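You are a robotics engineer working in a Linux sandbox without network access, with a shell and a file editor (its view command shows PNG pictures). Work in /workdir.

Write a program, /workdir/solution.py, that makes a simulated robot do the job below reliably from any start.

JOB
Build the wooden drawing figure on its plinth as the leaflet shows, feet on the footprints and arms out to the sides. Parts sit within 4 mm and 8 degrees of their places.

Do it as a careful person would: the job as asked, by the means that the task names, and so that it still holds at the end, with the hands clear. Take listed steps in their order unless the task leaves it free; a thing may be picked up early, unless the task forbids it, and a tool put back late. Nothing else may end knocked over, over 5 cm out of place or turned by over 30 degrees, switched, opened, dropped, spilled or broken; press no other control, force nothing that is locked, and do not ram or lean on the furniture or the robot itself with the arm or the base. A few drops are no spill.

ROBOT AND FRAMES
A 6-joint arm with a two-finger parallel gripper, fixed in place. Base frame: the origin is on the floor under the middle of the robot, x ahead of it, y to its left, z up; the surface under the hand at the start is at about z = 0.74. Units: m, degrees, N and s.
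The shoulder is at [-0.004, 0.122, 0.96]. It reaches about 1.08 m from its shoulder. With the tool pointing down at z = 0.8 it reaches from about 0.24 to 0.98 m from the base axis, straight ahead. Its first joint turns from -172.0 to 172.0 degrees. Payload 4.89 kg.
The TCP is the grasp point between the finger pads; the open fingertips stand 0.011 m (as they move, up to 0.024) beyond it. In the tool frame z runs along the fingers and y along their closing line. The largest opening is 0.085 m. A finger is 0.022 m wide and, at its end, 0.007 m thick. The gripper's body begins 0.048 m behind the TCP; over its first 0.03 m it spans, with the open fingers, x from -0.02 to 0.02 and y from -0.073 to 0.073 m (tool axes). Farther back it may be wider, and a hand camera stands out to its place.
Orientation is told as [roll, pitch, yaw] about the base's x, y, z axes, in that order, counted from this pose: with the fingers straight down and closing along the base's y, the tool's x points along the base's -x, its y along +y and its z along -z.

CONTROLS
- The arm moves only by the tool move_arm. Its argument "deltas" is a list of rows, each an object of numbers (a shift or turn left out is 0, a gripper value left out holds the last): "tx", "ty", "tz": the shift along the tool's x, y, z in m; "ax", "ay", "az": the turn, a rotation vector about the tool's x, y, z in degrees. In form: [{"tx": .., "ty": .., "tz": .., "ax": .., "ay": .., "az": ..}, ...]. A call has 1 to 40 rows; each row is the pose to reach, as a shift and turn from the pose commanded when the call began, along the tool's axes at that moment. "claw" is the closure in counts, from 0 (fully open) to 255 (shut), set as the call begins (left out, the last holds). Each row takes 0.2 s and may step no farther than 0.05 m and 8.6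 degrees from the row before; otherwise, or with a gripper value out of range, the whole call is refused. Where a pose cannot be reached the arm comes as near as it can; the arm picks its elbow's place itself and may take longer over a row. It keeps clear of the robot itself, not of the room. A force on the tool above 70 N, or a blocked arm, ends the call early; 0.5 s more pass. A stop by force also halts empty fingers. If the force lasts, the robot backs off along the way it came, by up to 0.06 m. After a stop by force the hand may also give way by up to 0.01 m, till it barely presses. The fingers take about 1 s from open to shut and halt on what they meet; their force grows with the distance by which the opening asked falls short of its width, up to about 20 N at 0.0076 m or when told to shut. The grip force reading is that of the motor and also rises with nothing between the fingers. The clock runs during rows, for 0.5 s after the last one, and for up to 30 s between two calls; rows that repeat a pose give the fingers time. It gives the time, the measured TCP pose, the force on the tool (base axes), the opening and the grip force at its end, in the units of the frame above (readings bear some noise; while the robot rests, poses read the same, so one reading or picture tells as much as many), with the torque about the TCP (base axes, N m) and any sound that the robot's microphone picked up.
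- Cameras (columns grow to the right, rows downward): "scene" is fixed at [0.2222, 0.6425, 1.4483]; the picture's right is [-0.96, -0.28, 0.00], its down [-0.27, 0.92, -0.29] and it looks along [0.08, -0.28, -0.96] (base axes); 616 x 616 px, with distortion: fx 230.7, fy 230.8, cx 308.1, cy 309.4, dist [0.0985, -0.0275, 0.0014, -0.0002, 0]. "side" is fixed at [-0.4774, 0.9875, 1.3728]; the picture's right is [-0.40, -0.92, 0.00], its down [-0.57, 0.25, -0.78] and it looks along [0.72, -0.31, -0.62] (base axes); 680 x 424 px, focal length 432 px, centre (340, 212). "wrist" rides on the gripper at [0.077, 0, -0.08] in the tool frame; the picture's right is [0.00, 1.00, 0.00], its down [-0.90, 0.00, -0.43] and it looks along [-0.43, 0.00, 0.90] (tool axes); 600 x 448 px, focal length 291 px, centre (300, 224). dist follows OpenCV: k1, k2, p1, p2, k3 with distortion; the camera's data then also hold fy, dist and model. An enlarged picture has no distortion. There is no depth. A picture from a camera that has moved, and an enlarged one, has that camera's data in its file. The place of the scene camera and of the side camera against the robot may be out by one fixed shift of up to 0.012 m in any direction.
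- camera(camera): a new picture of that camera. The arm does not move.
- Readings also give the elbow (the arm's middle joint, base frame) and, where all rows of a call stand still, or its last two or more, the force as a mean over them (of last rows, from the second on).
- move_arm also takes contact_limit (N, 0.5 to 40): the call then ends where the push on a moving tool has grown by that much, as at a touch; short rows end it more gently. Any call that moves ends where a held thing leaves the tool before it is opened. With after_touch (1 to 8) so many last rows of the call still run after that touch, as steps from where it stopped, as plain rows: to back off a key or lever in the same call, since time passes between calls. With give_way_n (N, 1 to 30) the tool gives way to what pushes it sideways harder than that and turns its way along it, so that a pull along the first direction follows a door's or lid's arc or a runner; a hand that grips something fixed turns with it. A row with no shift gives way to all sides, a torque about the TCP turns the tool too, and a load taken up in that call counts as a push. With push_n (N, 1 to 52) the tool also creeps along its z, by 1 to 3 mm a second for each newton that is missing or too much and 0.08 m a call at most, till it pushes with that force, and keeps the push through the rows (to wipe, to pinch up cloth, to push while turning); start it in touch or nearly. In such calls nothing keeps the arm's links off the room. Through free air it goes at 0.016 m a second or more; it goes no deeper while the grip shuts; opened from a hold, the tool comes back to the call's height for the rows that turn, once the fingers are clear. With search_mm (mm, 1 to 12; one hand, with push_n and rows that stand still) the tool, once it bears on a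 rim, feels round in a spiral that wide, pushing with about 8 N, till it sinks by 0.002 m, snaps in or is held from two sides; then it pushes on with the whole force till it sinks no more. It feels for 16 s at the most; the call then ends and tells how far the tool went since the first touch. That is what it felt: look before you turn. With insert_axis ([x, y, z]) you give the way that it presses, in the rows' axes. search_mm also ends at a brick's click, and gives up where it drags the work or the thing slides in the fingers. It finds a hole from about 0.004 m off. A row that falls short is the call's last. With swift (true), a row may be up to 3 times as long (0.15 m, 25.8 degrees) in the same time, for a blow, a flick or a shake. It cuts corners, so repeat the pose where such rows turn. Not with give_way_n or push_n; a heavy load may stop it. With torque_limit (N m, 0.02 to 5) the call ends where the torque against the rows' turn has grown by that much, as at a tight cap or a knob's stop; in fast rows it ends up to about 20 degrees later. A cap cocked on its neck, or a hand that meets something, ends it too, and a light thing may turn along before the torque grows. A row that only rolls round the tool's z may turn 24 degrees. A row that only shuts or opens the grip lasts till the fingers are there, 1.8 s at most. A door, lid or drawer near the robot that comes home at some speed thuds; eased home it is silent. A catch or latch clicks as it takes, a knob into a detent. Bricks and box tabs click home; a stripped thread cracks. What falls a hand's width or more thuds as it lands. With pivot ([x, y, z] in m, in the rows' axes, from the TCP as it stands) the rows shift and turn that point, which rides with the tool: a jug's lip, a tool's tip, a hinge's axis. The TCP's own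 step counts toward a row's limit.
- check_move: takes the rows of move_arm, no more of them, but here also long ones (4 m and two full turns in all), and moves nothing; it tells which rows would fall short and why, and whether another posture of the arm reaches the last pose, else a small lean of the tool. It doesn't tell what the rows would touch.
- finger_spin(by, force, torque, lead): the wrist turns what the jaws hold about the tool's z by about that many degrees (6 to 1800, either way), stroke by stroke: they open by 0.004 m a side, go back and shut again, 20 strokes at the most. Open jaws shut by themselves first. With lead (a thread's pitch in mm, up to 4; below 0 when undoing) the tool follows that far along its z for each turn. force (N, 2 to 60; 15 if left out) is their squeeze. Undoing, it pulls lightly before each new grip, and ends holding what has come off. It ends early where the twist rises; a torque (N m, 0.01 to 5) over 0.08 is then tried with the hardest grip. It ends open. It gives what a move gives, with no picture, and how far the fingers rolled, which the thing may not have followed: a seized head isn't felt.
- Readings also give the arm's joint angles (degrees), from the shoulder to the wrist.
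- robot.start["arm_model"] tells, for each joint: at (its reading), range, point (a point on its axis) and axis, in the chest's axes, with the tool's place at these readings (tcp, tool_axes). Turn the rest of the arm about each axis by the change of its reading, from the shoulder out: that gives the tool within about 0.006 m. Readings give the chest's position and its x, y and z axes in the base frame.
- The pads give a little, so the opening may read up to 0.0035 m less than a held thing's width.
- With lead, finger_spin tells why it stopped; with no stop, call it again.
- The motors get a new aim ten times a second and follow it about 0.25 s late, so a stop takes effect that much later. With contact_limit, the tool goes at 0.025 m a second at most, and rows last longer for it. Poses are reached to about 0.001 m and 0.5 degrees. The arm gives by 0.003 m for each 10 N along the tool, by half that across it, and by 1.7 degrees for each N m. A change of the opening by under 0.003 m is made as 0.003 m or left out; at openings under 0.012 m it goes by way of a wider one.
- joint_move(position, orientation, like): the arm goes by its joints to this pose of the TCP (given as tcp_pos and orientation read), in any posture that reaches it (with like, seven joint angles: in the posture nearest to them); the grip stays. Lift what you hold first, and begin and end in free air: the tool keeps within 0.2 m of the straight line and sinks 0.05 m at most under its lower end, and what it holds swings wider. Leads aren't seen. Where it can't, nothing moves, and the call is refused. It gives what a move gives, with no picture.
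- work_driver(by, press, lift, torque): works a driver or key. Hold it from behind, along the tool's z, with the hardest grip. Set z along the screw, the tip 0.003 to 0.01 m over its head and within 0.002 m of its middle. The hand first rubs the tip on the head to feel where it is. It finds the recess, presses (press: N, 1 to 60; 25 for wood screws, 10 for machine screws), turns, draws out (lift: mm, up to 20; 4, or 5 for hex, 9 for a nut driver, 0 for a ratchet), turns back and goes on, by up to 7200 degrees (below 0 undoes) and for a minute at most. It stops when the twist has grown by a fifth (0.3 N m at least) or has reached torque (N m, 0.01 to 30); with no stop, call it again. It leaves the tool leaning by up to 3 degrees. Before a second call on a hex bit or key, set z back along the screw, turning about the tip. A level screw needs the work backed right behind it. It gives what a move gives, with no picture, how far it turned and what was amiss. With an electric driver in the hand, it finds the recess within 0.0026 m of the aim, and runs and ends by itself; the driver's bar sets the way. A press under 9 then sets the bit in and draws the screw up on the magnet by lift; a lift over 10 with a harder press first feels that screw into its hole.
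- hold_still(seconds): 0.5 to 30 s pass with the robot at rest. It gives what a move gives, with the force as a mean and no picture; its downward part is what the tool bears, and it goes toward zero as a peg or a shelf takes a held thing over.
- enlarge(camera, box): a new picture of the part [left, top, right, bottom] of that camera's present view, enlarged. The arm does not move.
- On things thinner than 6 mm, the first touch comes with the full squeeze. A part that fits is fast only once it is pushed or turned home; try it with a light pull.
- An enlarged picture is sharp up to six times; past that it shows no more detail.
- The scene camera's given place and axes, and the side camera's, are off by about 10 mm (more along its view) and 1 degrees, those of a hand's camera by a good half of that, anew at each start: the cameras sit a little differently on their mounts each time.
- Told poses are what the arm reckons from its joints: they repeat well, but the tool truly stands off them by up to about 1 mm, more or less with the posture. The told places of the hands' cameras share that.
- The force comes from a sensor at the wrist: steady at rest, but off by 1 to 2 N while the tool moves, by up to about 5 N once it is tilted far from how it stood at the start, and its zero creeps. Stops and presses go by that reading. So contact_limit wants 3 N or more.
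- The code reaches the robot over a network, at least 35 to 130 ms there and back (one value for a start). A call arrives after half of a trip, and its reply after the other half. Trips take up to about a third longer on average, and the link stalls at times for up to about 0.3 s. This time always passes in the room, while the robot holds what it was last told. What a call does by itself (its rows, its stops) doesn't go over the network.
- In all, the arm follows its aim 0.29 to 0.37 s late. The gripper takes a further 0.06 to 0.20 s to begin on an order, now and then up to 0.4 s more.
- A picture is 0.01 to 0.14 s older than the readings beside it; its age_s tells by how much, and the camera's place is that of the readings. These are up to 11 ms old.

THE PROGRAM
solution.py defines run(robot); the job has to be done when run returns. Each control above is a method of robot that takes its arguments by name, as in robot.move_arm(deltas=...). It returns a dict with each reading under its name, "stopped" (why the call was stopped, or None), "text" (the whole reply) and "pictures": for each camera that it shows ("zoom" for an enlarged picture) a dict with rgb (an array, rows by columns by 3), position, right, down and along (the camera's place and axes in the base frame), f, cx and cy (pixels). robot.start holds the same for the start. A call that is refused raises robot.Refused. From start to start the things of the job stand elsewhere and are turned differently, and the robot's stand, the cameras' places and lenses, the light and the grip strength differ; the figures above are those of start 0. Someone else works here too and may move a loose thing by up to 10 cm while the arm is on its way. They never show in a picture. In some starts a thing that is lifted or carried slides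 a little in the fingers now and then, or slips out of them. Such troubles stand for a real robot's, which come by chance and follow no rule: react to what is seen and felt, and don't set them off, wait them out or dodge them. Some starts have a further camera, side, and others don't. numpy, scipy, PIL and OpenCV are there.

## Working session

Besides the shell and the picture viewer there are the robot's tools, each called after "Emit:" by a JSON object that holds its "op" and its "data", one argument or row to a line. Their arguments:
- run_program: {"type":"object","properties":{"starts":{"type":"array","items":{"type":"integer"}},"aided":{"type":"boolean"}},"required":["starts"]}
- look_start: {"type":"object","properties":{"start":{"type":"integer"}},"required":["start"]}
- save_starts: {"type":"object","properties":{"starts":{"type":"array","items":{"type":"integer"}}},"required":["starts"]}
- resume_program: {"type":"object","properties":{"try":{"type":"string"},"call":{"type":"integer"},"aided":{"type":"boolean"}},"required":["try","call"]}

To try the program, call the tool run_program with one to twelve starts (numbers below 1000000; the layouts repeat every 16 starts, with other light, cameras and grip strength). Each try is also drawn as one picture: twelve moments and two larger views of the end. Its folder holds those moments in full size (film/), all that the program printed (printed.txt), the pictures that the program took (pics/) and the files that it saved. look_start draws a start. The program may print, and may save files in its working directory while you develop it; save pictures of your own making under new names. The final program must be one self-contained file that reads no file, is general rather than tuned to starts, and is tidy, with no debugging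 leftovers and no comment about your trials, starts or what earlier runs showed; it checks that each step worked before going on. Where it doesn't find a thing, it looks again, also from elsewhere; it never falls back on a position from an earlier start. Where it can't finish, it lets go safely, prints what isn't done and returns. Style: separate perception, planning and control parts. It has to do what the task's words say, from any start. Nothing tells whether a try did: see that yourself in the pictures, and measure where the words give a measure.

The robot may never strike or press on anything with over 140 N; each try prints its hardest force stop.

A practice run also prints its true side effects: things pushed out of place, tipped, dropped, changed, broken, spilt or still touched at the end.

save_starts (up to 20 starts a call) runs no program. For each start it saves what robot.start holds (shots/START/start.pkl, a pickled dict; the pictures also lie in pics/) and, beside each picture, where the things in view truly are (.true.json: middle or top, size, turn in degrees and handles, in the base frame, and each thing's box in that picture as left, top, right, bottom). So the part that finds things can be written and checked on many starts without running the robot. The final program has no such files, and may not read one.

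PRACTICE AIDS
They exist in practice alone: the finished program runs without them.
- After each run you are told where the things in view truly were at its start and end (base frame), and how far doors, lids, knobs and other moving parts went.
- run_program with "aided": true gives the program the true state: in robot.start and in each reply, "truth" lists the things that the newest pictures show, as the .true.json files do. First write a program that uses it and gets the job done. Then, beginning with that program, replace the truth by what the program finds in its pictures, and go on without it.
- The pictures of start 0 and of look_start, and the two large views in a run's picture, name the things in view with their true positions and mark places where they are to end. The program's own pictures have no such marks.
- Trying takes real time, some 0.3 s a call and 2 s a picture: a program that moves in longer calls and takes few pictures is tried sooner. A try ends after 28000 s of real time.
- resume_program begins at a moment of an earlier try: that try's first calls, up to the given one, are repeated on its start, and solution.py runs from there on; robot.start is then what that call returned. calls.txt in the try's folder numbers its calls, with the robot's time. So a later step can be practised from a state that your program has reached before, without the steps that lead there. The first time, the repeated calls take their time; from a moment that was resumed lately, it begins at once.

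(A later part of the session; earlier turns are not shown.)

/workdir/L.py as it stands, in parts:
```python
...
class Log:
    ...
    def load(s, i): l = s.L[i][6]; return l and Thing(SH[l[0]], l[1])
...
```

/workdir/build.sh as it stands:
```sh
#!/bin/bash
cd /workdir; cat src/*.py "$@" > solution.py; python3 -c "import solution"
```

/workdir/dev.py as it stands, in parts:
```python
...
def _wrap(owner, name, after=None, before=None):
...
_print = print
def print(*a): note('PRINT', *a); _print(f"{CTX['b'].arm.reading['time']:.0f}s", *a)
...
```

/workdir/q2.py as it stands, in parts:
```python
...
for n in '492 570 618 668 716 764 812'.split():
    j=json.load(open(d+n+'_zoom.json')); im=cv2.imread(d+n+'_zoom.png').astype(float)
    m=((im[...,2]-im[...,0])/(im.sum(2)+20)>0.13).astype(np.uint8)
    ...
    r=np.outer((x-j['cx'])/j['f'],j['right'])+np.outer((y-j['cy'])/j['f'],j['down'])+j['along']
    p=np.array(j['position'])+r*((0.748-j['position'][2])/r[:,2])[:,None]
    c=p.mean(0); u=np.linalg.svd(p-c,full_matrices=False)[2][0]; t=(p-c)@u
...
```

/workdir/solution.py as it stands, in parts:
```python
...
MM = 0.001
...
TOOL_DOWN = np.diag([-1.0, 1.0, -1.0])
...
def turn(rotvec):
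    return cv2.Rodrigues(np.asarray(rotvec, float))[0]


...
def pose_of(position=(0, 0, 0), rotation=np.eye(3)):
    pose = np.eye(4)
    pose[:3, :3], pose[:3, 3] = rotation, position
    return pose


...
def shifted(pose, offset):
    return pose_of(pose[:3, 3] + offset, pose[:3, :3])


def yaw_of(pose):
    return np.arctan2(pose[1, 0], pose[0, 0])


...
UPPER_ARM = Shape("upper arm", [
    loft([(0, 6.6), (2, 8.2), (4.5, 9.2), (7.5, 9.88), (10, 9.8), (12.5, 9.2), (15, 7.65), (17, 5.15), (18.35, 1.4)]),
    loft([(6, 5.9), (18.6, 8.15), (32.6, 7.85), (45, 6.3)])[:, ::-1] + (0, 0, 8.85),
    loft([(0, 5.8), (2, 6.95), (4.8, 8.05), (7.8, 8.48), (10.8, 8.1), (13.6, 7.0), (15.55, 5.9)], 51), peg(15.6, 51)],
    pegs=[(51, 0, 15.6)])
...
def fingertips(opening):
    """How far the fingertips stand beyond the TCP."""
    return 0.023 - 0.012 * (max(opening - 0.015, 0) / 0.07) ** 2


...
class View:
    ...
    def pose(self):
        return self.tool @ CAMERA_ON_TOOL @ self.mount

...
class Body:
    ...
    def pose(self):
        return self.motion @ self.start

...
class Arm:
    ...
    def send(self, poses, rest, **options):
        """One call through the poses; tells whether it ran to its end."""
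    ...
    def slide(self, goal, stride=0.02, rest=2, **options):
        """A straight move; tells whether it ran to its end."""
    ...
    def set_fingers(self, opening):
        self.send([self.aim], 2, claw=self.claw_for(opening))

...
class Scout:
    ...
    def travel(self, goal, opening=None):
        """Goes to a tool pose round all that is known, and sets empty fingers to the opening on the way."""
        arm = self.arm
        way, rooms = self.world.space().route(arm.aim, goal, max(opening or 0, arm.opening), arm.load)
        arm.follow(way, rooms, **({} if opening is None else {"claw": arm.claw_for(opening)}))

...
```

```bash
cd /workdir && cat exp12.py; ls runs | grep -E "^036|^012"; cat runs/036*/printed.txt | cut -c1-220 | head -70; sed -n 283,345p src/b_shapes.py
```

```text
# experiment: does a hard push latch a part?
_old_release = Arm.release
class Done(Exception): pass
def _release(arm, grasp):
    w = CTX['b'].world
    if arm.load and any(s.thing and s.shape is arm.load.shape and gap(s.thing.pose, arm.held.pose)[0] < .004 for s in w.steps):
        name = arm.load.shape.name; seat = arm.aim; z0 = arm.pose[2, 3]
        f0 = arm.force
        for d in (4, 7, 10, 13, 15):
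            arm.send([shifted(seat, -Z*d*MM)], 4)
            _print(name, 'push', d, arm.force.round(1), round((arm.pose[2, 3]-z0)*1000, 1), [l for l in arm.reading['text'].split('\n') if 'heard' in l], arm.reading['stopped'])
            if arm.force[2] > 33: break
        load = arm.load
        for d in (0, 2, 4, 6):
            arm.send([shifted(seat, Z*d*MM)], 4)
            _print(name, 'pull', d, arm.force.round(1), round((arm.pose[2, 3]-z0)*1000, 1), [l for l in arm.reading['text'].split('\n') if 'heard' in l], arm.reading['stopped'])
        body, firm = fit_held(arm.look(arm.held.points, 1.3), arm.load)
        _print('held', ps(body.pose @ inverse(arm.load.pose)), firm)
        if name == 'shin': raise Done
        arm.slide(seat, stride=.002, contact_limit=6)
    _old_release(arm, grasp)
Arm.release = _release
_run2 = run
def run(robot):
    try: _run2(robot)
    except Done: pass
012_start7
036_start7
foot push 4 [-0.9 -2.5 12.1] 0.0 [] None
foot push 7 [-1.6 -4.2 18.9] 0.0 [] None
foot push 10 [-2.2 -5.8 25.3] -0.1 [] None
foot push 13 [-2.7 -6.2 28.9] -1.4 [] None
foot push 15 [-0.8 -2.   2.7] -3.4 [] stopped in row 2: the force on the tool passed its limit at 70 N (the readings are from after the stop); the commanded pose is now the measured one
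foot pull 0 [ 0.1 -0.4 -0.1] -1.5 [] None
foot pull 2 [-1.8  0.9 -1.1] 0.0 [] None
foot pull 4 [-0.4  0.1  0. ] 2.8 [] None
foot pull 6 [ 0.2 -0.   0.1] 4.8 [] None
held [-0.17 -0.04 -3.53] rv [-0.23 -0.68  0.08] True
foot push 4 [-2.  -2.9 11.3] -0.1 [] None
foot push 7 [-2.8 -4.6 18. ] -0.1 [] None
foot push 10 [-3.4 -6.4 24.5] -0.2 [] None
foot push 13 [-3.5 -7.3 28.8] -1.7 [] None
foot push 15 [-1.9 -2.2  3.1] -3.4 [] stopped in row 2: the force on the tool passed its limit at 70 N (the readings are from after the stop); the commanded pose is now the measured one
foot pull 0 [-0.3 -0.   0.2] -1.6 [] None
foot pull 2 [-0.2 -0.2 -0. ] 0.5 [] None
foot pull 4 [-0.6 -0.1 -0.5] 2.3 [] None
foot pull 6 [-0.   0.1  0. ] 4.3 [] None
held [-1.06 -0.11 -1.85] rv [-0.26 -0.01 -0.05] True
shin push 4 [-0.4 -2.1  7.1] -0.6 [] None
shin push 7 [-1.  -3.3 12.6] -0.6 [] None
shin push 10 [-0.5 -2.8 18.8] -0.7 [] None
shin push 13 [-1.7 -4.6 25. ] -1.0 [] None
shin push 15 [-1.6 -1.6 29.9] -13.0 [] None
shin pull 0 [ 0.3 -0.3  0.5] -11.6 [] None
shin pull 2 [0.2 0.4 0.1] 0.7 [] None
shin pull 4 [ 0.4  0.6 -0.1] 2.7 [] None
shin pull 6 [0.8 0.4 0. ] 5.4 [] None
held [ 2.84 -0.75  3.24] rv [ -1.14 -11.18   0.1 ] False
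```

```bash
cd /workdir && cp solution.py old/final_v32_solution.py && cat > exp18.py <<'EOF'


# experiment: does a firm push on the shoulder ball seat the upper arm more firmly?
def _press(r, b, move):
    step, arm, w = move.step, b.arm, b.world
    if step.shape is not UPPER_ARM or not step.thing or arm.load:
        return
    seat = step.thing.pose
    rot = turn(Z * yaw_of(arm.aim @ pose_of(rotation=TOOL_DOWN))) @ TOOL_DOWN
    top = seat[:3, 3] + Z * 0.0185
    tool = pose_of(top + Z * fingertips(0), rot)
    b.scout.travel(shifted(tool, Z * 0.06), 0.02)
    arm.set_fingers(0)
    arm.slide(shifted(tool, Z * 0.012), stride=0.005, contact_limit=5)
    f0 = arm.force
    for d in np.arange(8, -16, -1.5):
        arm.send([shifted(tool, Z * d * MM)], 4)
        _print(step.name, 'push', d, (arm.force - f0).round(1), round((arm.pose[2, 3] - tool[2, 3]) * 1000, 1),
               [l for l in arm.reading['text'].split('\n') if 'heard' in l], arm.reading['stopped'])
        if (arm.force - f0)[2] > 30 or np.linalg.norm((arm.force - f0)[:2]) > 7 or arm.reading['stopped']:
            break
    arm.slide(shifted(tool, Z * 0.012), stride=0.002)
    arm.slide(shifted(tool, Z * 0.06), stride=0.01)
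    arm.set_fingers(0.03)
_wrap(Builder, 'fit_on', _press)
EOF
./build.sh dev.py exp18.py; python3 -c "
import solution as S, numpy as np
p=S.UPPER_ARM.points; print(p[np.hypot(p[:,0],p[:,1])<.008][:,2].max())"
```

```text
0.01835
```

Emit:
{"op": "run_program", "data": {
  "starts": [7],
  "aided": true
}}

```text
start 7: the program ran to its end; ended at 3987 s after 2013 calls; force stops 0; side effects: none; picture: runs/048_start7/film.png
truly, at the start (base frame, m): wooden foot middle [0.097, 0.591, 0.757], turned 54.0 degrees; wooden foot middle [-0.002, 0.761, 0.757], turned -1.0 degrees; wooden shin middle [0.137, 0.791, 0.775], turned 89.0 degrees; wooden shin middle [0.259, 0.536, 0.787], turned 68.0 degrees; wooden thigh middle [0.514, 0.459, 0.779], turned 133.0 degrees; wooden thigh middle [0.441, 0.575, 0.779], turned 135.0 degrees; wooden pelvis middle [0.247, 0.758, 0.767], turned -46.0 degrees; wooden chest middle [-0.017, 0.594, 0.779], turned -38.0 degrees; wooden head middle [0.198, 0.815, 0.76], turned -26.0 degrees; wooden upper arm middle [0.329, 0.678, 0.753], turned -6.0 degrees; wooden upper arm middle [0.424, 0.316, 0.753], turned 51.0 degrees; wooden forearm middle [0.345, 0.46, 0.787], turned -36.0 degrees; wooden forearm middle [0.423, 0.477, 0.787], turned -36.0 degrees; peg board middle [0.342, 0.5, 0.751], turned -36.0 degrees; figure plinth middle [0.201, 0.64, 0.755], turned -45.0 degrees; leaflet middle [0.478, 0.775, 0.873], turned -44.0 degrees
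truly, at the end (base frame, m): wooden foot middle [0.236, 0.712, 0.754], turned 44.0 degrees; wooden foot middle [0.212, 0.627, 0.78], turned -53.0 degrees; wooden shin middle [0.23, 0.628, 0.82], turned -121.0 degrees; wooden shin middle [0.28, 0.689, 0.75], turned -106.0 degrees; wooden thigh middle [0.136, 0.803, 0.779], turned -84.0 degrees; wooden thigh middle [0.252, 0.616, 0.88], turned 157.0 degrees; wooden pelvis middle [0.41, 0.544, 0.774], turned -159.0 degrees; wooden chest middle [0.282, 0.736, 0.756], turned -69.0 degrees; wooden head middle [0.312, 0.78, 0.754], turned 169.0 degrees; wooden upper arm middle [0.037, 0.703, 0.753], turned -54.0 degrees; wooden upper arm middle [0.271, 0.802, 0.748], turned 135.0 degrees; wooden forearm middle [0.345, 0.46, 0.787], turned -36.0 degrees; wooden forearm middle [0.423, 0.477, 0.787], turned -36.0 degrees; figure plinth middle [0.201, 0.64, 0.755], turned -45.0 degrees; peg board middle [0.342, 0.5, 0.751], turned -36.0 degrees
134s Trouble: the foot is not where it was.
355s Trouble: the shin slipped out of the fingers.
499s Trouble: the shin slipped out of the fingers.
786s Trouble: the pelvis slipped out of the fingers.
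1009s Trouble: the pelvis slipped out of the fingers.
right upper arm push 8.0 [-0.8  0.9  0.4] 8.2 [] None
right upper arm push 6.5 [-0.3  0.2  0.3] 6.2 [] None
right upper arm push 5.0 [-0.4  0.3  0.3] 5.1 [] None
right upper arm push 3.5 [ 0.5  0.2 -0.3] 3.1 [] None
right upper arm push 2.0 [ 0.6  0.3 -0.3] 2.3 [] None
right upper arm push 0.5 [ 0.3  0.5 -0.1] 0.5 [] None
right upper arm push -1.0 [-0.2  1.   0. ] -1.1 [] None
right upper arm push -2.5 [-0.1  1.3  0.5] -2.2 [] None
right upper arm push -4.0 [-0.3  1.5  2.7] -2.7 [] None
right upper arm push -5.5 [-0.2  1.3  3.6] -3.6 [] None
right upper arm push -7.0 [-0.2  1.4  4.7] -3.9 [] None
right upper arm push -8.5 [-0.3  1.3  6.4] -5.7 [] None
right upper arm push -10.0 [-0.1  1.2  5.4] -7.1 [] None
right upper arm push -11.5 [-0.3  1.3  3.9] -9.6 [] None
right upper arm push -13.0 [-0.4  1.3  2.7] -11.1 [] None
right upper arm push -14.5 [0.  1.7 1.4] -15.7 [] None
1394s Trouble: the peg for the left upper arm is not where it was.
1837s Trouble: the fingers did not get the chest.
2320s Trouble: the fingers did not get the chest.
2628s Trouble: the fingers did not get the chest.
2895s Trouble: the fingers did not get the upper arm.
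3165s Trouble: the fingers did not get the chest.
3434s Trouble: the fingers did not get the upper arm.
3709s Trouble: the fingers did not get the chest.
3981s Trouble: the fingers did not get the upper arm.
3987s Not done: right foot, left foot, right shin, left shin, right thigh, left thigh, pelvis, chest, head, right upper arm, left upper arm, right forearm, left forearm
```

```bash
cd /workdir && ./build.sh && cmp solution.py old/final_v32_solution.py && cmp solution.py runs/047_start222/solution.py && echo "restored: identical to the tried file"; grep -c "development hooks" solution.py
```

```text
restored: identical to the tried file
0
```

View /workdir/runs/048_start7/film.png

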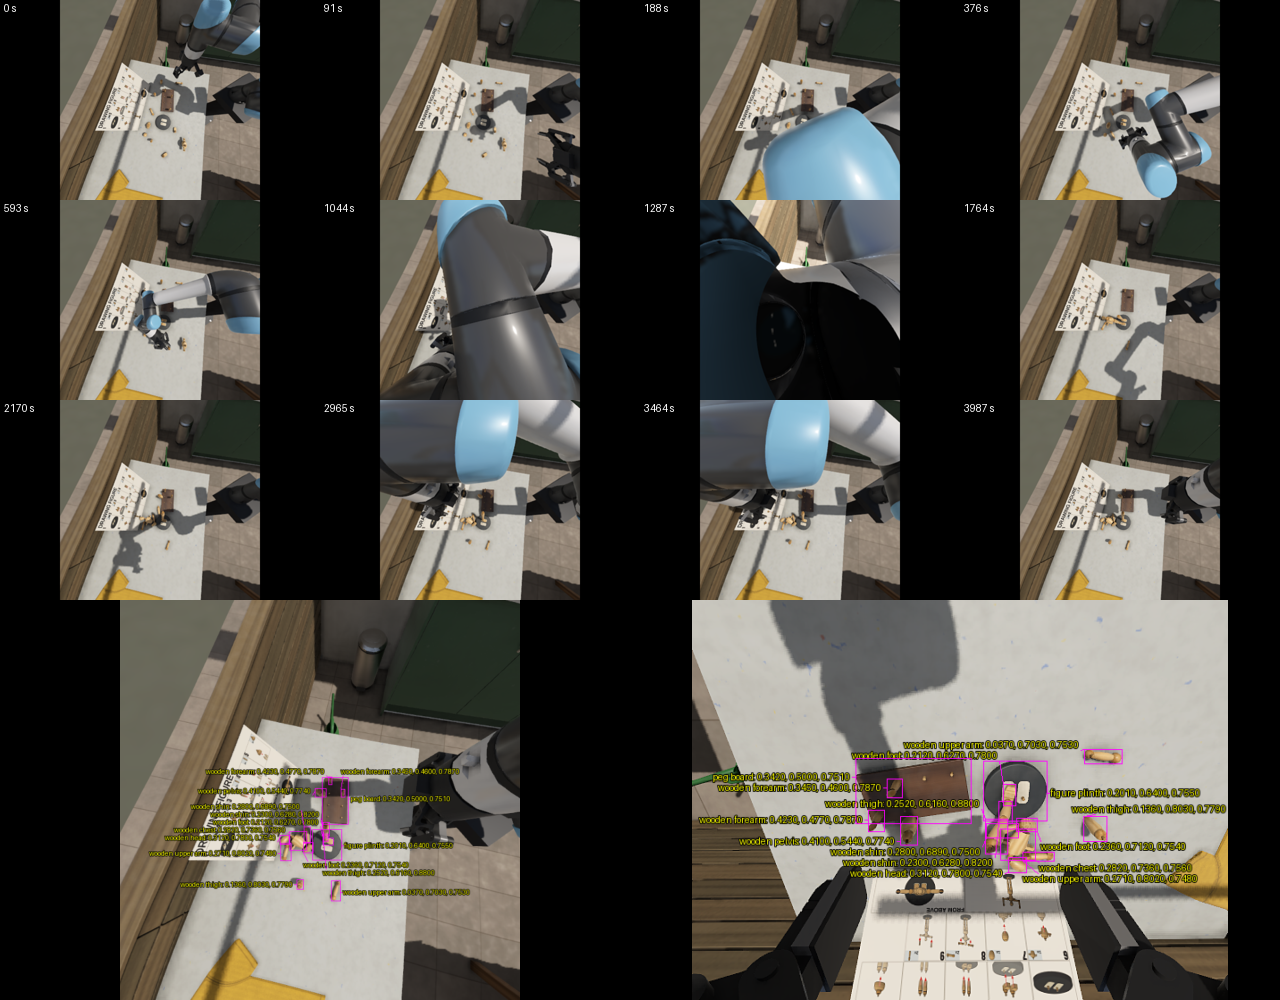

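Emit:
{"op": "run_program", "data": {
  "starts": [215,217],
  "aided": false
}}

```text
start 215: the program ran to its end; ended at 1126 s after 599 calls; force stops 0; side effects: none; picture: runs/049_start215/film.png
truly, at the start (base frame, m): wooden foot middle [0.097, 0.591, 0.757], turned 54.0 degrees; wooden foot middle [-0.002, 0.761, 0.757], turned -1.0 degrees; wooden shin middle [0.137, 0.791, 0.775], turned 89.0 degrees; wooden shin middle [0.259, 0.536, 0.787], turned 68.0 degrees; wooden thigh middle [0.514, 0.459, 0.779], turned 133.0 degrees; wooden thigh middle [0.441, 0.575, 0.779], turned 135.0 degrees; wooden pelvis middle [0.247, 0.758, 0.767], turned -46.0 degrees; wooden chest middle [-0.017, 0.594, 0.779], turned -38.0 degrees; wooden head middle [0.198, 0.815, 0.76], turned -26.0 degrees; wooden upper arm middle [0.329, 0.678, 0.753], turned -6.0 degrees; wooden upper arm middle [0.424, 0.316, 0.753], turned 51.0 degrees; wooden forearm middle [0.345, 0.46, 0.787], turned -36.0 degrees; wooden forearm middle [0.423, 0.477, 0.787], turned -36.0 degrees; figure plinth middle [0.201, 0.64, 0.755], turned -45.0 degrees; peg board middle [0.342, 0.5, 0.751], turned -36.0 degrees
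truly, at the end (base frame, m): wooden foot middle [0.21, 0.627, 0.777], turned -45.0 degrees; wooden foot middle [0.189, 0.648, 0.777], turned -46.0 degrees; wooden shin middle [0.196, 0.655, 0.818], turned 119.0 degrees; wooden shin middle [0.217, 0.634, 0.818], turned 25.0 degrees; wooden thigh middle [0.197, 0.655, 0.882], turned 162.0 degrees; wooden thigh middle [0.218, 0.635, 0.882], turned -165.0 degrees; wooden pelvis middle [0.207, 0.645, 0.938], turned 136.0 degrees; wooden chest middle [0.207, 0.645, 0.993], turned 135.0 degrees; wooden head middle [-0.18, 1.057, 0.757], turned 93.0 degrees; wooden upper arm middle [0.331, 0.673, 0.753], turned -2.0 degrees; wooden upper arm middle [0.424, 0.316, 0.753], turned 51.0 degrees; wooden forearm middle [0.345, 0.46, 0.787], turned -36.0 degrees; wooden forearm middle [0.423, 0.477, 0.787], turned -36.0 degrees; peg board middle [0.342, 0.5, 0.751], turned -36.0 degrees; figure plinth middle [0.201, 0.64, 0.755], turned -45.0 degrees
Trouble: the foot slipped out of the fingers.
The right foot has slid in the fingers.
Trouble: the head slipped out of the fingers.
Trouble: the head is not where it was.
Trouble: the head is not where it was.
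Trouble: the part can't be taken as planned.
Trouble: the head is missing or can't be taken.
Trouble: the head is missing or can't be taken.
Trouble: the head is missing or can't be taken.
Not done: head, right upper arm, left upper arm, right forearm, left forearm

start 217: the program ran to its end; ended at 893 s after 478 calls; force stops 0; side effects: none; picture: runs/049_start217/film.png
truly, at the start (base frame, m): wooden foot middle [0.134, 0.927, 0.757], turned -108.0 degrees; wooden foot middle [0.07, 0.813, 0.757], turned 119.0 degrees; wooden shin middle [0.188, 0.624, 0.775], turned 57.0 degrees; wooden shin middle [0.237, 0.842, 0.775], turned -76.0 degrees; wooden thigh middle [0.344, 0.48, 0.779], turned 169.0 degrees; wooden thigh middle [0.172, 0.542, 0.779], turned 1.0 degrees; wooden pelvis middle [0.044, 0.674, 0.767], turned -108.0 degrees; wooden chest middle [-0.031, 0.875, 0.779], turned 15.0 degrees; wooden head middle [0.104, 0.641, 0.76], turned -12.0 degrees; wooden upper arm middle [0.423, 0.675, 0.753], turned -80.0 degrees; wooden upper arm middle [0.129, 0.481, 0.753], turned -134.0 degrees; wooden forearm middle [0.329, 0.582, 0.787], turned -45.0 degrees; wooden forearm middle [0.409, 0.587, 0.787], turned -45.0 degrees; peg board middle [0.332, 0.622, 0.751], turned -45.0 degrees
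truly, at the end (base frame, m): wooden foot middle [0.175, 0.733, 0.777], turned -44.0 degrees; wooden foot middle [0.154, 0.755, 0.777], turned -45.0 degrees; wooden shin middle [0.182, 0.74, 0.818], turned 28.0 degrees; wooden shin middle [0.161, 0.762, 0.818], turned -61.0 degrees; wooden thigh middle [0.161, 0.762, 0.882], turned -146.0 degrees; wooden thigh middle [0.182, 0.74, 0.882], turned 61.0 degrees; wooden pelvis middle [0.172, 0.751, 0.938], turned 135.0 degrees; wooden chest middle [0.172, 0.751, 0.993], turned -45.0 degrees; wooden head middle [0.172, 0.751, 1.042], turned 33.0 degrees; wooden upper arm middle [0.216, 0.708, 1.002], turned -43.0 degrees; wooden upper arm middle [0.128, 0.795, 1.002], turned 134.0 degrees; wooden forearm middle [0.237, 0.687, 1.036], turned -45.0 degrees; wooden forearm middle [0.107, 0.817, 1.036], turned -45.0 degrees
Trouble: the pelvis is not where it was.
The left forearm has slid in the fingers.
The figure is built.
```

```bash
cd /workdir; cat > q.py <<'EOF'
import cv2, numpy as np, json, sys, glob, os
d='runs/049_start215/pics/'
allp=sorted(os.path.basename(f)[:-9] for f in glob.glob(d+'*_zoom.png'))
rows=[]
for n in allp:
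    j=json.load(open(d+n+'_zoom.json')); im=cv2.imread(d+n+'_zoom.png')
    h,w=im.shape[:2]
    r=np.array(j['along'])+np.array(j['right'])*(w/2-j['cx'])/j['f']+np.array(j['down'])*(h/2-j['cy'])/j['f']
    p=np.array(j['position'])+r*(0.757-j['position'][2])/r[2]
    if int(n)>300 and j['f']>500 and np.linalg.norm(p[:2]-(0.2,0.64))>0.36: rows.append((n,p,j))
print([(n,tuple(np.round(p[:2],3))) for n,p,j in rows])
ims=[]
for n,p,j in rows[:30]:
    im=cv2.resize(cv2.imread(d+n+'_zoom.png'),(300,224))
    cv2.putText(im,n+' '+str(np.round(p[:2],3)),(4,14),0,0.45,(0,0,255),1); ims.append(im)
while len(ims)%5: ims.append(np.zeros_like(ims[0]))
cv2.imwrite('view.png',np.vstack([np.hstack(ims[i:i+5]) for i in range(0,len(ims),5)]))
EOF
python3 q.py
```

```text
[('431', (np.float64(-0.097), np.float64(0.989))), ('433', (np.float64(-0.132), np.float64(1.061))), ('436', (np.float64(-0.126), np.float64(1.053))), ('438', (np.float64(-0.139), np.float64(1.052))), ('440', (np.float64(-0.134), np.float64(1.054))), ('474', (np.float64(-0.101), np.float64(0.992))), ('476', (np.float64(-0.134), np.float64(1.062))), ('478', (np.float64(-0.127), np.float64(1.054))), ('481', (np.float64(-0.139), np.float64(1.052))), ('483', (np.float64(-0.134), np.float64(1.053))), ('517', (np.float64(-0.095), np.float64(0.992))), ('519', (np.float64(-0.13), np.float64(1.053))), ('521', (np.float64(-0.13), np.float64(1.045))), ('523', (np.float64(-0.14), np.float64(1.053))), ('525', (np.float64(-0.136), np.float64(1.055))), ('592', (np.float64(-0.198), np.float64(1.072))), ('594', (np.float64(-0.18), np.float64(1.065))), ('596', (np.float64(-0.173), np.float64(1.055)))]
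```

View /workdir/view.png

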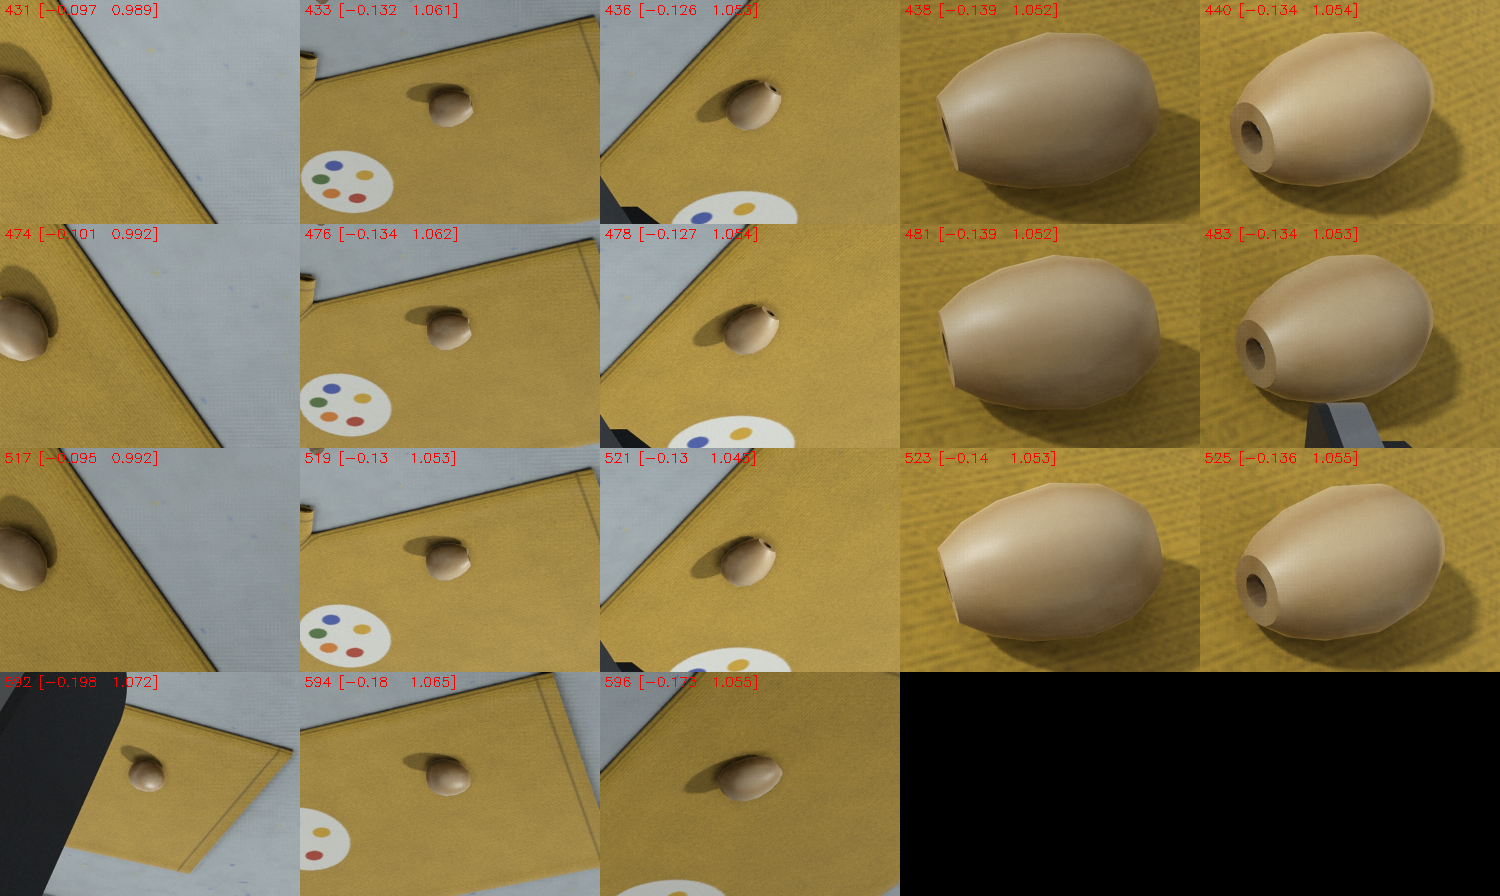

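View /workdir/runs/049_start215/film.png

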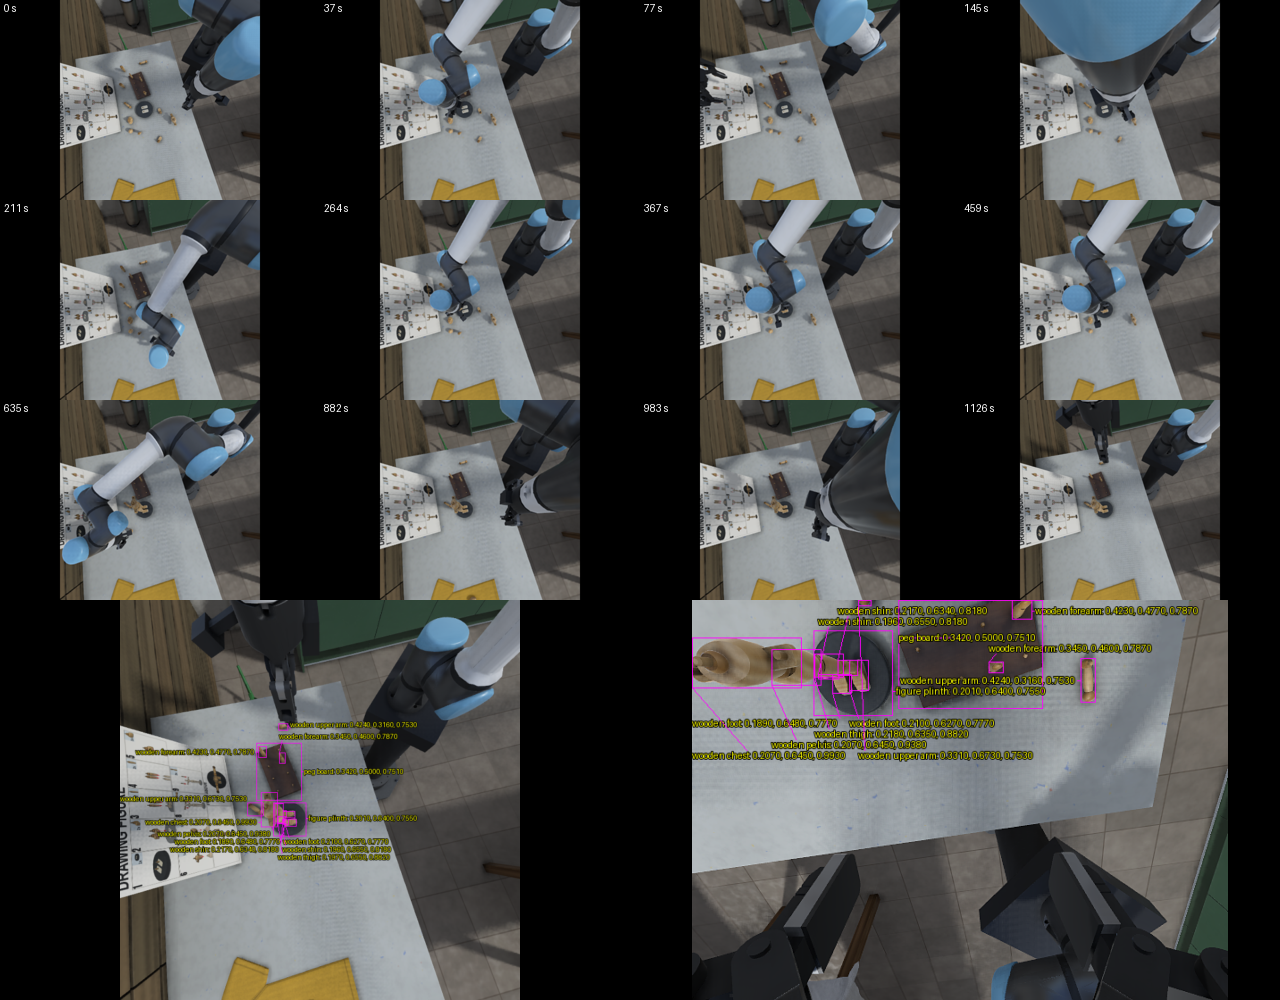

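```bash
cd /workdir && grep -n "^def fit_loose" -A16 src/*.py | cut -d- -f3- | cut -c1-130; grep -n "^def identify" -A30 src/d_survey.py | cut -d- -f2-; grep -n "def floor_under" -A10 src/*.py| cut -d- -f3-; sed -n '/^class View/,/^class Fitter/p' src/c_vision.py; grep -n "^def calibrate" -A14 src/*.py | cut -d- -f3-; awk 'NR>=395 && NR<=600' runs/049_start215/calls.txt | awk '{printf "%s:%s%s ", $1,$2,substr($4,1,1)}'
```

```text
src/d_survey.py:261:def fit_loose(views, thing, others, doubt=1.0):
    """Fits a part that stands or lies by itself."""
    frame = pose_of(thing.middle, lengthwise(thing))
    shaped = thing.shape.symmetry > 0
    turns = (0.005, 0.005, 0.15 * shaped) if thing.upright else (0.25 * shaped, 0.12, 0.15)
    return fit(views, thing, np.r_[3 * MM, 3 * MM, 1.5 * MM, turns] * doubt, frame, others)


def overlap(views, thing, others):
    """From 0 to 1: how well the thing's silhouettes cover the wood that is seen there, and nothing else."""
    both, either = 0.0, 1e-9
    for view in views:
        wood, counts = woodness(view.tones(0.7)), 1 - view.silhouette([*others, *view.screens])
        inside = view.silhouette([thing])
        near = cv2.distanceTransform(1 - inside, cv2.DIST_L2, 3) * view.pixel_size(thing.middle) < 5 * MM
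        both += np.sum(counts * wood * inside)
        either += np.sum(counts * near * np.maximum(wood, inside))
307:def identify(views, guesses, others, table):
    """For each shape among the guesses, its merit from 0 to 1 and the thing that fits the pictures best."""
    best = {}
    for guess in guesses:
        body = fit_loose(views, guess, others)
        thing = Thing(guess.shape, body.pose)
        sunk = max(table - 2 * MM - thing.points[:, 2].min(), 0)
        merit = body.support * overlap(views, thing, others) * np.exp(-(sunk / (4 * MM)) ** 2)
        best[guess.shape] = max(best.get(guess.shape, (-1, None)), (merit, thing), key=lambda pair: pair[0])
    return best


def share_out(sightings, shapes):
    """Gives each of the shapes to at most one of the things sighted, so that they fit best as a whole."""
    merits = np.array([[sighting.get(shape, (0,))[0] for shape in shapes] for sighting in sightings])
    pairs = zip(*linear_sum_assignment(-merits)) if sightings else ()
    return [sightings[row][shapes[column]][1] for row, column in pairs
            if merits[row, column] > max(0.3, 0.8 * max(merit for merit, _ in sightings[row].values()))]


def stray_wood(view, things, point):
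    """Whether the picture shows wood near a point of the table that none of the things accounts for."""
    size = view.pixel_size(point)
    known = cv2.distanceTransform(1 - view.silhouette([*things, *view.screens]), cv2.DIST_L2, 3) * size < 6 * MM
    stray = ndimage.binary_opening((woodness(view.tones(1)) > 0.7) & ~known, iterations=int(4.5 * MM / size) + 1)
    rays = view.rays(np.argwhere(stray)[:, ::-1])
    hits = view.pose[:3, 3] + rays * ((point[2] - view.pose[2, 3]) / np.minimum(rays[:, 2:], -0.01))
    return np.sum(np.linalg.norm(hits - point, axis=1) < 0.09) * size ** 2 > 200 * MM ** 2


def fit_held(view, load):
src/e_kinematics.py:91:    def floor_under(self, thing):
        return max(self.table, thing.points[:, 2].min())

    def above(self, height):
        return self.points[:np.searchsorted(self.depths, -height)]

    def posture_clearance(self, joints, opening, load=None):
        """The least distance from the arm, the hand and its load to anything, up to a little more than ROOMY."""
        tool, links = self.kinematics.forward(joints)
        least = 1.5 * self.ROOMY
        for start, end, radius in links:
class View:
    """A wrist picture. mount is the camera's true seat against its told one; screens are the hand and its load."""

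    def __init__(self, picture, tool, mount, screens=()):
        self.rgb = picture.get("rgb")
        self.tool, self.mount, self.screens = tool, mount, list(screens)
        self.focal = picture["f"]
        self.centre = np.array([picture["cx"], picture["cy"]]) - 0.5
        self.size = np.array(self.rgb.shape[1::-1])
        self.white = (0.0, 0.0, 0.0)

    @property
    def pose(self):
        return self.tool @ CAMERA_ON_TOOL @ self.mount

    def from_tool(self):
        """The same picture with the tool at the origin, past the bare hand."""
        view = copy.copy(self)
        view.tool, view.screens = np.eye(4), [Thing(self.screens[0].shape, np.eye(4))]
        return view

    def local(self, points):
        pose = self.pose
        return (np.asarray(points) - pose[:3, 3]) @ pose[:3, :3]

    def project(self, points):
        local = self.local(points)
        return local[..., :2] / np.maximum(local[..., 2:], 0.01) * self.focal + self.centre

    def contains(self, pixels, margin=0):
        return np.all((pixels >= margin) & (pixels <= self.size - 1 - margin), axis=-1)

    def pixel_size(self, point):
        return max(self.local(point)[2], 0.02) / self.focal

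    def rays(self, pixels):
        flat = (np.asarray(pixels, float) - self.centre) / self.focal
        return np.concatenate([flat, np.ones_like(flat[..., :1])], -1) @ self.pose[:3, :3].T

    def tones(self, blur):
        """Lightness, yellowness and redness as logarithms, so that shade changes only the first."""
        return self.blurred_tones(max(round(2 * blur) / 2, 0.7), self.white)

    @functools.lru_cache(maxsize=30)
    def blurred_tones(self, blur, white):
        smooth = cv2.GaussianBlur(self.rgb.astype(np.float32), (0, 0), blur)
        red, green, blue = np.moveaxis(np.log(smooth + 8) - np.float32(white), 2, 0)
        return np.dstack([(red + green + blue) / 3, green - blue, red - green])

    @property
    def grain(self):
        """The usual contrast between neighbouring points, as it would be at the lightness of white."""
        return self.raw_grain / np.exp(np.mean(self.white))

    def raw_grain(self):
        tones = cv2.blur(self.blurred_tones(0.7, (0.0, 0.0, 0.0)), (1, 4))[::5]
        return np.median(contrast(tones[:, 2:], tones[:, :-2]) * np.exp(tones[:, 2:, 0]))

    def sample(self, image, pixels):
        return cv2.remap(image, pixels.astype(np.float32), None, cv2.INTER_LINEAR, borderMode=cv2.BORDER_REPLICATE)

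    def silhouette(self, things):
        """The pixels that the things cover. The plinth's disc is left out, since parts may lie on it."""
        mask = np.zeros(self.rgb.shape[:2], np.uint8)
        for thing in things:
            for piece in (piece for piece in thing.shape.pieces if piece.look == "wood"):
                corners = np.round(self.project(apply(thing.pose, piece.points)) * 8).astype(np.int32)
                cv2.fillConvexPoly(mask, cv2.convexHull(corners), 1, shift=3)
        return mask


def woodness(tones):
    """From 0 to 1: how much a tone looks like the figure's pale wood, which is more yellow than red."""
    yellow, red = tones[..., 1], tones[..., 2]
    margins = [(yellow - 0.07) / 0.12, (yellow - red + 0.06) / 0.08, (0.72 - yellow) / 0.1]
    return np.clip(np.minimum.reduce(margins), 0, 1)


def contrast(inner, outer):
    change = inner - outer
    return np.sqrt(change[..., 0] ** 2 + 6 * change[..., 1] ** 2 + 3 * change[..., 2] ** 2)


def edge_strength(inner, outer, look, grain):
    """From 0 to 1: how much a change of tone looks like the outline of a piece, and not like the picture's grain."""
    if look == "wood":
        noise = 2 * grain * np.exp(-0.5 * (inner + outer)[..., 0])
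        size = np.sqrt(np.maximum(contrast(inner, outer) ** 2 - noise ** 2, 0))
    else:
        size = np.maximum((inner - outer)[..., 0] * (1 if look == "light" else -1), 0)
    return size / (size + 0.12)


def plausibility(inner, look):
    return 0.1 + 0.9 * woodness(inner) if look == "wood" else 1.0


def rim(view, corners, spacing):
    """Evenly spaced points on a convex piece's outline, with their outward normals in the picture."""
    pixels = view.project(corners)
    order = cv2.convexHull(pixels.astype(np.float32), returnPoints=False).ravel()
    corners, pixels = corners[order], pixels[order]
    sides = np.roll(pixels, -1, 0) - pixels
    lengths = np.linalg.norm(sides, axis=1) + 1e-9
    normals = sides[:, ::-1] * (1, -1) / lengths[:, None]
    normals *= np.sign(np.sum(normals * (pixels - pixels.mean(0))))
    ends = np.r_[0, np.cumsum(lengths)]
    along = np.arange(0.5 * spacing, ends[-1], max(spacing, ends[-1] / 1500))
    side = np.searchsorted(ends, along) - 1
    share = ((along - ends[side]) / lengths[side])[:, None]
    return (1 - share) * corners[side] + share * np.roll(corners, -1, 0)[side], normals[side]


def unhidden(view, points, thing, margin, but=None):
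    """Which points the thing leaves in sight."""
    free = np.ones(len(points), bool)
    pixels, back = view.project(points), inverse(thing.pose)
    eye, slack = apply(back, view.pose[:3, 3]), max(margin, 0) * view.focal / 0.04
    for piece in thing.shape.pieces:
        corners = view.project(apply(thing.pose, piece.points))
        near = free & np.all((pixels > corners.min(0) - slack) & (pixels < corners.max(0) + slack), 1)
        if piece is not but and near.any():
            free[near] = ~piece.hides(eye, apply(back, points[near]), margin)
    return free


def outline(view, thing, others, spacing):
    """The thing's visible outline: points, picture normals and the looks of their pieces."""
    found = []
    for piece in thing.shape.pieces:
        points, normals = rim(view, apply(thing.pose, piece.points), spacing)
        keep = view.contains(view.project(points), 5)
        keep[keep] = unhidden(view, points[keep], thing, -0.1 * MM, piece)
        found.append((points[keep], normals[keep], np.full(keep.sum(), piece.look, object)))
    points, normals, looks = (np.concatenate(column) for column in zip(*found))
    keep = np.ones(len(points), bool)
    for other, margin in [(o, 1.2 * MM) for o in view.screens] + [(o, -0.1 * MM) for o in others]:
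        if other is not thing and keep.any():
            keep[keep] = unhidden(view, points[keep], other, margin)
    return points[keep], normals[keep], looks[keep]


def find_edges(view, pixels, normals, looks, reach):
    """Edges along each normal within reach (pixels): their offsets and their weights."""
    stride = max(1.0, reach / 10)
    steps = np.arange(-int(reach / stride) - 5, int(reach / stride) + 3) * stride
    lines = pixels[:, None] + normals[:, None] * steps[:, None]
    across = normals[:, None, ::-1] * (-1.5, 1.5) * stride
    tones = sum(view.sample(view.tones(0.6 * stride), lines + k * across) for k in (-1, 0, 1)) / 3
    strength, likely = np.zeros((2, len(pixels), len(steps) - 4))
    for look in set(looks):
        these = tones[looks == look]
        strength[looks == look] = edge_strength(these[:, 2:-2], these[:, 4:], look, view.grain)
        likely[looks == look] = plausibility(these[:, :-4], look)
    before, here, after = strength[:, :-2], strength[:, 1:-1], strength[:, 2:]
    shift = np.clip(0.5 * (after - before) / (2 * here - before - after + 1e-9), -0.5, 0.5)
    weights = np.where((here > before) & (here >= after), np.maximum(here - 0.15, 0) / 0.85, 0)
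    return steps[4:-2] + shift * stride, weights * likely[:, 1:-1]


def motion_rows(points, direction, frame):
    """How a small shift and turn of the frame moves each point along its direction."""
    axes = frame[:3, :3]
    return np.c_[direction @ axes, np.cross(points - frame[:3, 3], direction) @ axes]


def picture_slopes(view, points, normals):
    """The directions in which a point's motion shows along a picture normal, in metres at the point."""
    local = view.local(points)
    return np.c_[normals, -np.sum(normals * local[:, :2], 1) / local[:, 2]] @ view.pose[:3, :3].T


class Body:
    """A thing whose pose is sought. It may shift and turn in its frame by about spread, and rides on its parent."""

    def __init__(self, thing, spread, frame=None, parent=None):
        self.start, self.parent = thing.pose, parent
        self.thing = Thing(thing.shape, thing.pose)
        self.frame = pose_of(thing.pose[:3, 3]) if frame is None else frame
        self.spread = np.maximum(np.asarray(spread, float), 1e-6)
        self.state = np.zeros(6)
        self.length = 0.0  # of its outline, as far as that is in sight
        self.support = self.presence = 0.0  # the shares of that outline that meet an edge closely, and roughly

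    @property
    def seen(self):
        return self.presence > 0.72

    @property
    def carried(self):
        return np.eye(4) if self.parent is None else self.parent.motion

    @property
    def motion(self):
        return self.carried @ self.frame @ pose_of(self.state[:3], turn(self.state[3:])) @ inverse(self.frame)

    @property
    def pose(self):
        return self.motion @ self.start

    @property
    def frame_now(self):
        return self.carried @ self.frame @ pose_of(self.state[:3])


class Fitter:
src/c_vision.py:314:def calibrate(views, plinth):
    """Finds the wrist camera's true seat and the plinth's pose from several views of the plinth."""
    body = Body(plinth, [0.02, 0.02, 0.01, 0, 0, 0.3])
    fitter, state = Fitter(views, [body]), np.zeros(6)
    for reach in (14, 12, 9, 6, 4, 2, 1.2, 0.8):
        for view in views:
            view.mount = pose_of(state[:3], turn(state[3:]))
        state = state + fitter.refine(reach * MM, state)
    return pose_of(state[:3], turn(state[3:])), body


395:718.5m 396:718.6e 397:723.1m 398:725.1m 399:728.5m 400:728.5e 401:731.0m 402:731.0e 403:733.6m 404:733.7e 405:736.2m 406:736.5e 407:741.0m 408:741.1e 409:743.7m 410:743.7e 411:746.3m 412:746.4e 413:752.0m 414:753.7m 415:753.8e 416:756.6m 417:756.6e 418:759.2m 419:759.3e 420:761.8m 421:761.9e 422:764.7m 423:764.7e 424:767.5m 425:767.6e 426:770.4m 427:770.4e 428:772.3m 429:772.4e 430:776.4m 431:776.5e 432:779.2m 433:779.3e 434:794.4m 435:794.5e 436:796.6m 437:796.7e 438:801.0m 439:802.9m 440:806.1m 441:806.2e 442:808.6m 443:808.7e 444:811.3m 445:811.3e 446:813.9m 447:814.0e 448:818.4m 449:818.5e 450:821.0m 451:821.1e 452:823.7m 453:823.7e 454:829.3m 455:831.0m 456:831.1e 457:833.8m 458:833.9e 459:836.5m 460:836.6e 461:839.1m 462:839.2e 463:842.0m 464:842.0e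 465:845.0m 466:845.0e 467:847.8m 468:847.9e 469:849.7m 470:849.8e 471:853.8m 472:853.9e 473:856.7m 474:856.7e 475:869.9m 476:870.0e 477:872.6m 478:872.6e 479:877.1m 480:878.9m 481:882.2m 482:882.3e 483:884.7m 484:884.8e 485:887.4m 486:887.5e 487:890.1m 488:890.2e 489:895.7m 490:897.4m 491:897.5e 492:900.2m 493:900.3e 494:902.9m 495:903.0e 496:905.5m 497:905.6e 498:908.4m 499:908.4e 500:911.2m 501:911.3e 502:914.1m 503:914.1e 504:927.8m 505:932.1m 506:933.4m 507:936.6m 508:941.7m 509:943.8m 510:947.4m 511:950.0m 512:952.7m 513:952.8e 514:955.2m 515:955.5e 516:958.1m 517:958.1e 518:960.7m 519:960.7e 520:965.2m 521:965.3e 522:967.8m 523:967.9e 524:970.5m 525:970.5e 526:976.0m 527:977.8m 528:977.8e 529:980.6m 530:980.6e 531:983.2m 532:983.3e 533:985.9m 534:985.9e 535:988.7m 536:988.7e 537:991.5m 538:991.7e 539:994.4m 540:994.5e 541:997.7m 542:997.8e 543:1000.6m 544:1000.7e 545:1003.5m 546:1003.5e 547:1018.1m 548:1019.5m 549:1021.8m 550:1022.0e 551:1024.4m 552:1024.5e 553:1027.0m 554:1027.2e 555:1029.7m 556:1029.8e 557:1035.3m 558:1037.1m 559:1037.1e 560:1039.9m 561:1040.0e 562:1042.6m 563:1042.6e 564:1045.2m 565:1045.3e 566:1048.1m 567:1048.1e 568:1050.9m 569:1051.0e 570:1053.7m 571:1053.8e 572:1068.5m 573:1069.9m 574:1075.1m 575:1077.0m 576:1077.1e 577:1079.5m 578:1079.6e 579:1082.2m 580:1082.2e 581:1084.8m 582:1084.9e 583:1090.4m 584:1092.2m 585:1092.2e 586:1095.0m 587:1095.0e 588:1097.6m 589:1097.7e 590:1100.2m 591:1100.3e 592:1103.1m 593:1103.1e 594:1105.9m 595:1106.0e 596:1108.8m 597:1108.8e 598:1124.6m 599:1126.0m 
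```

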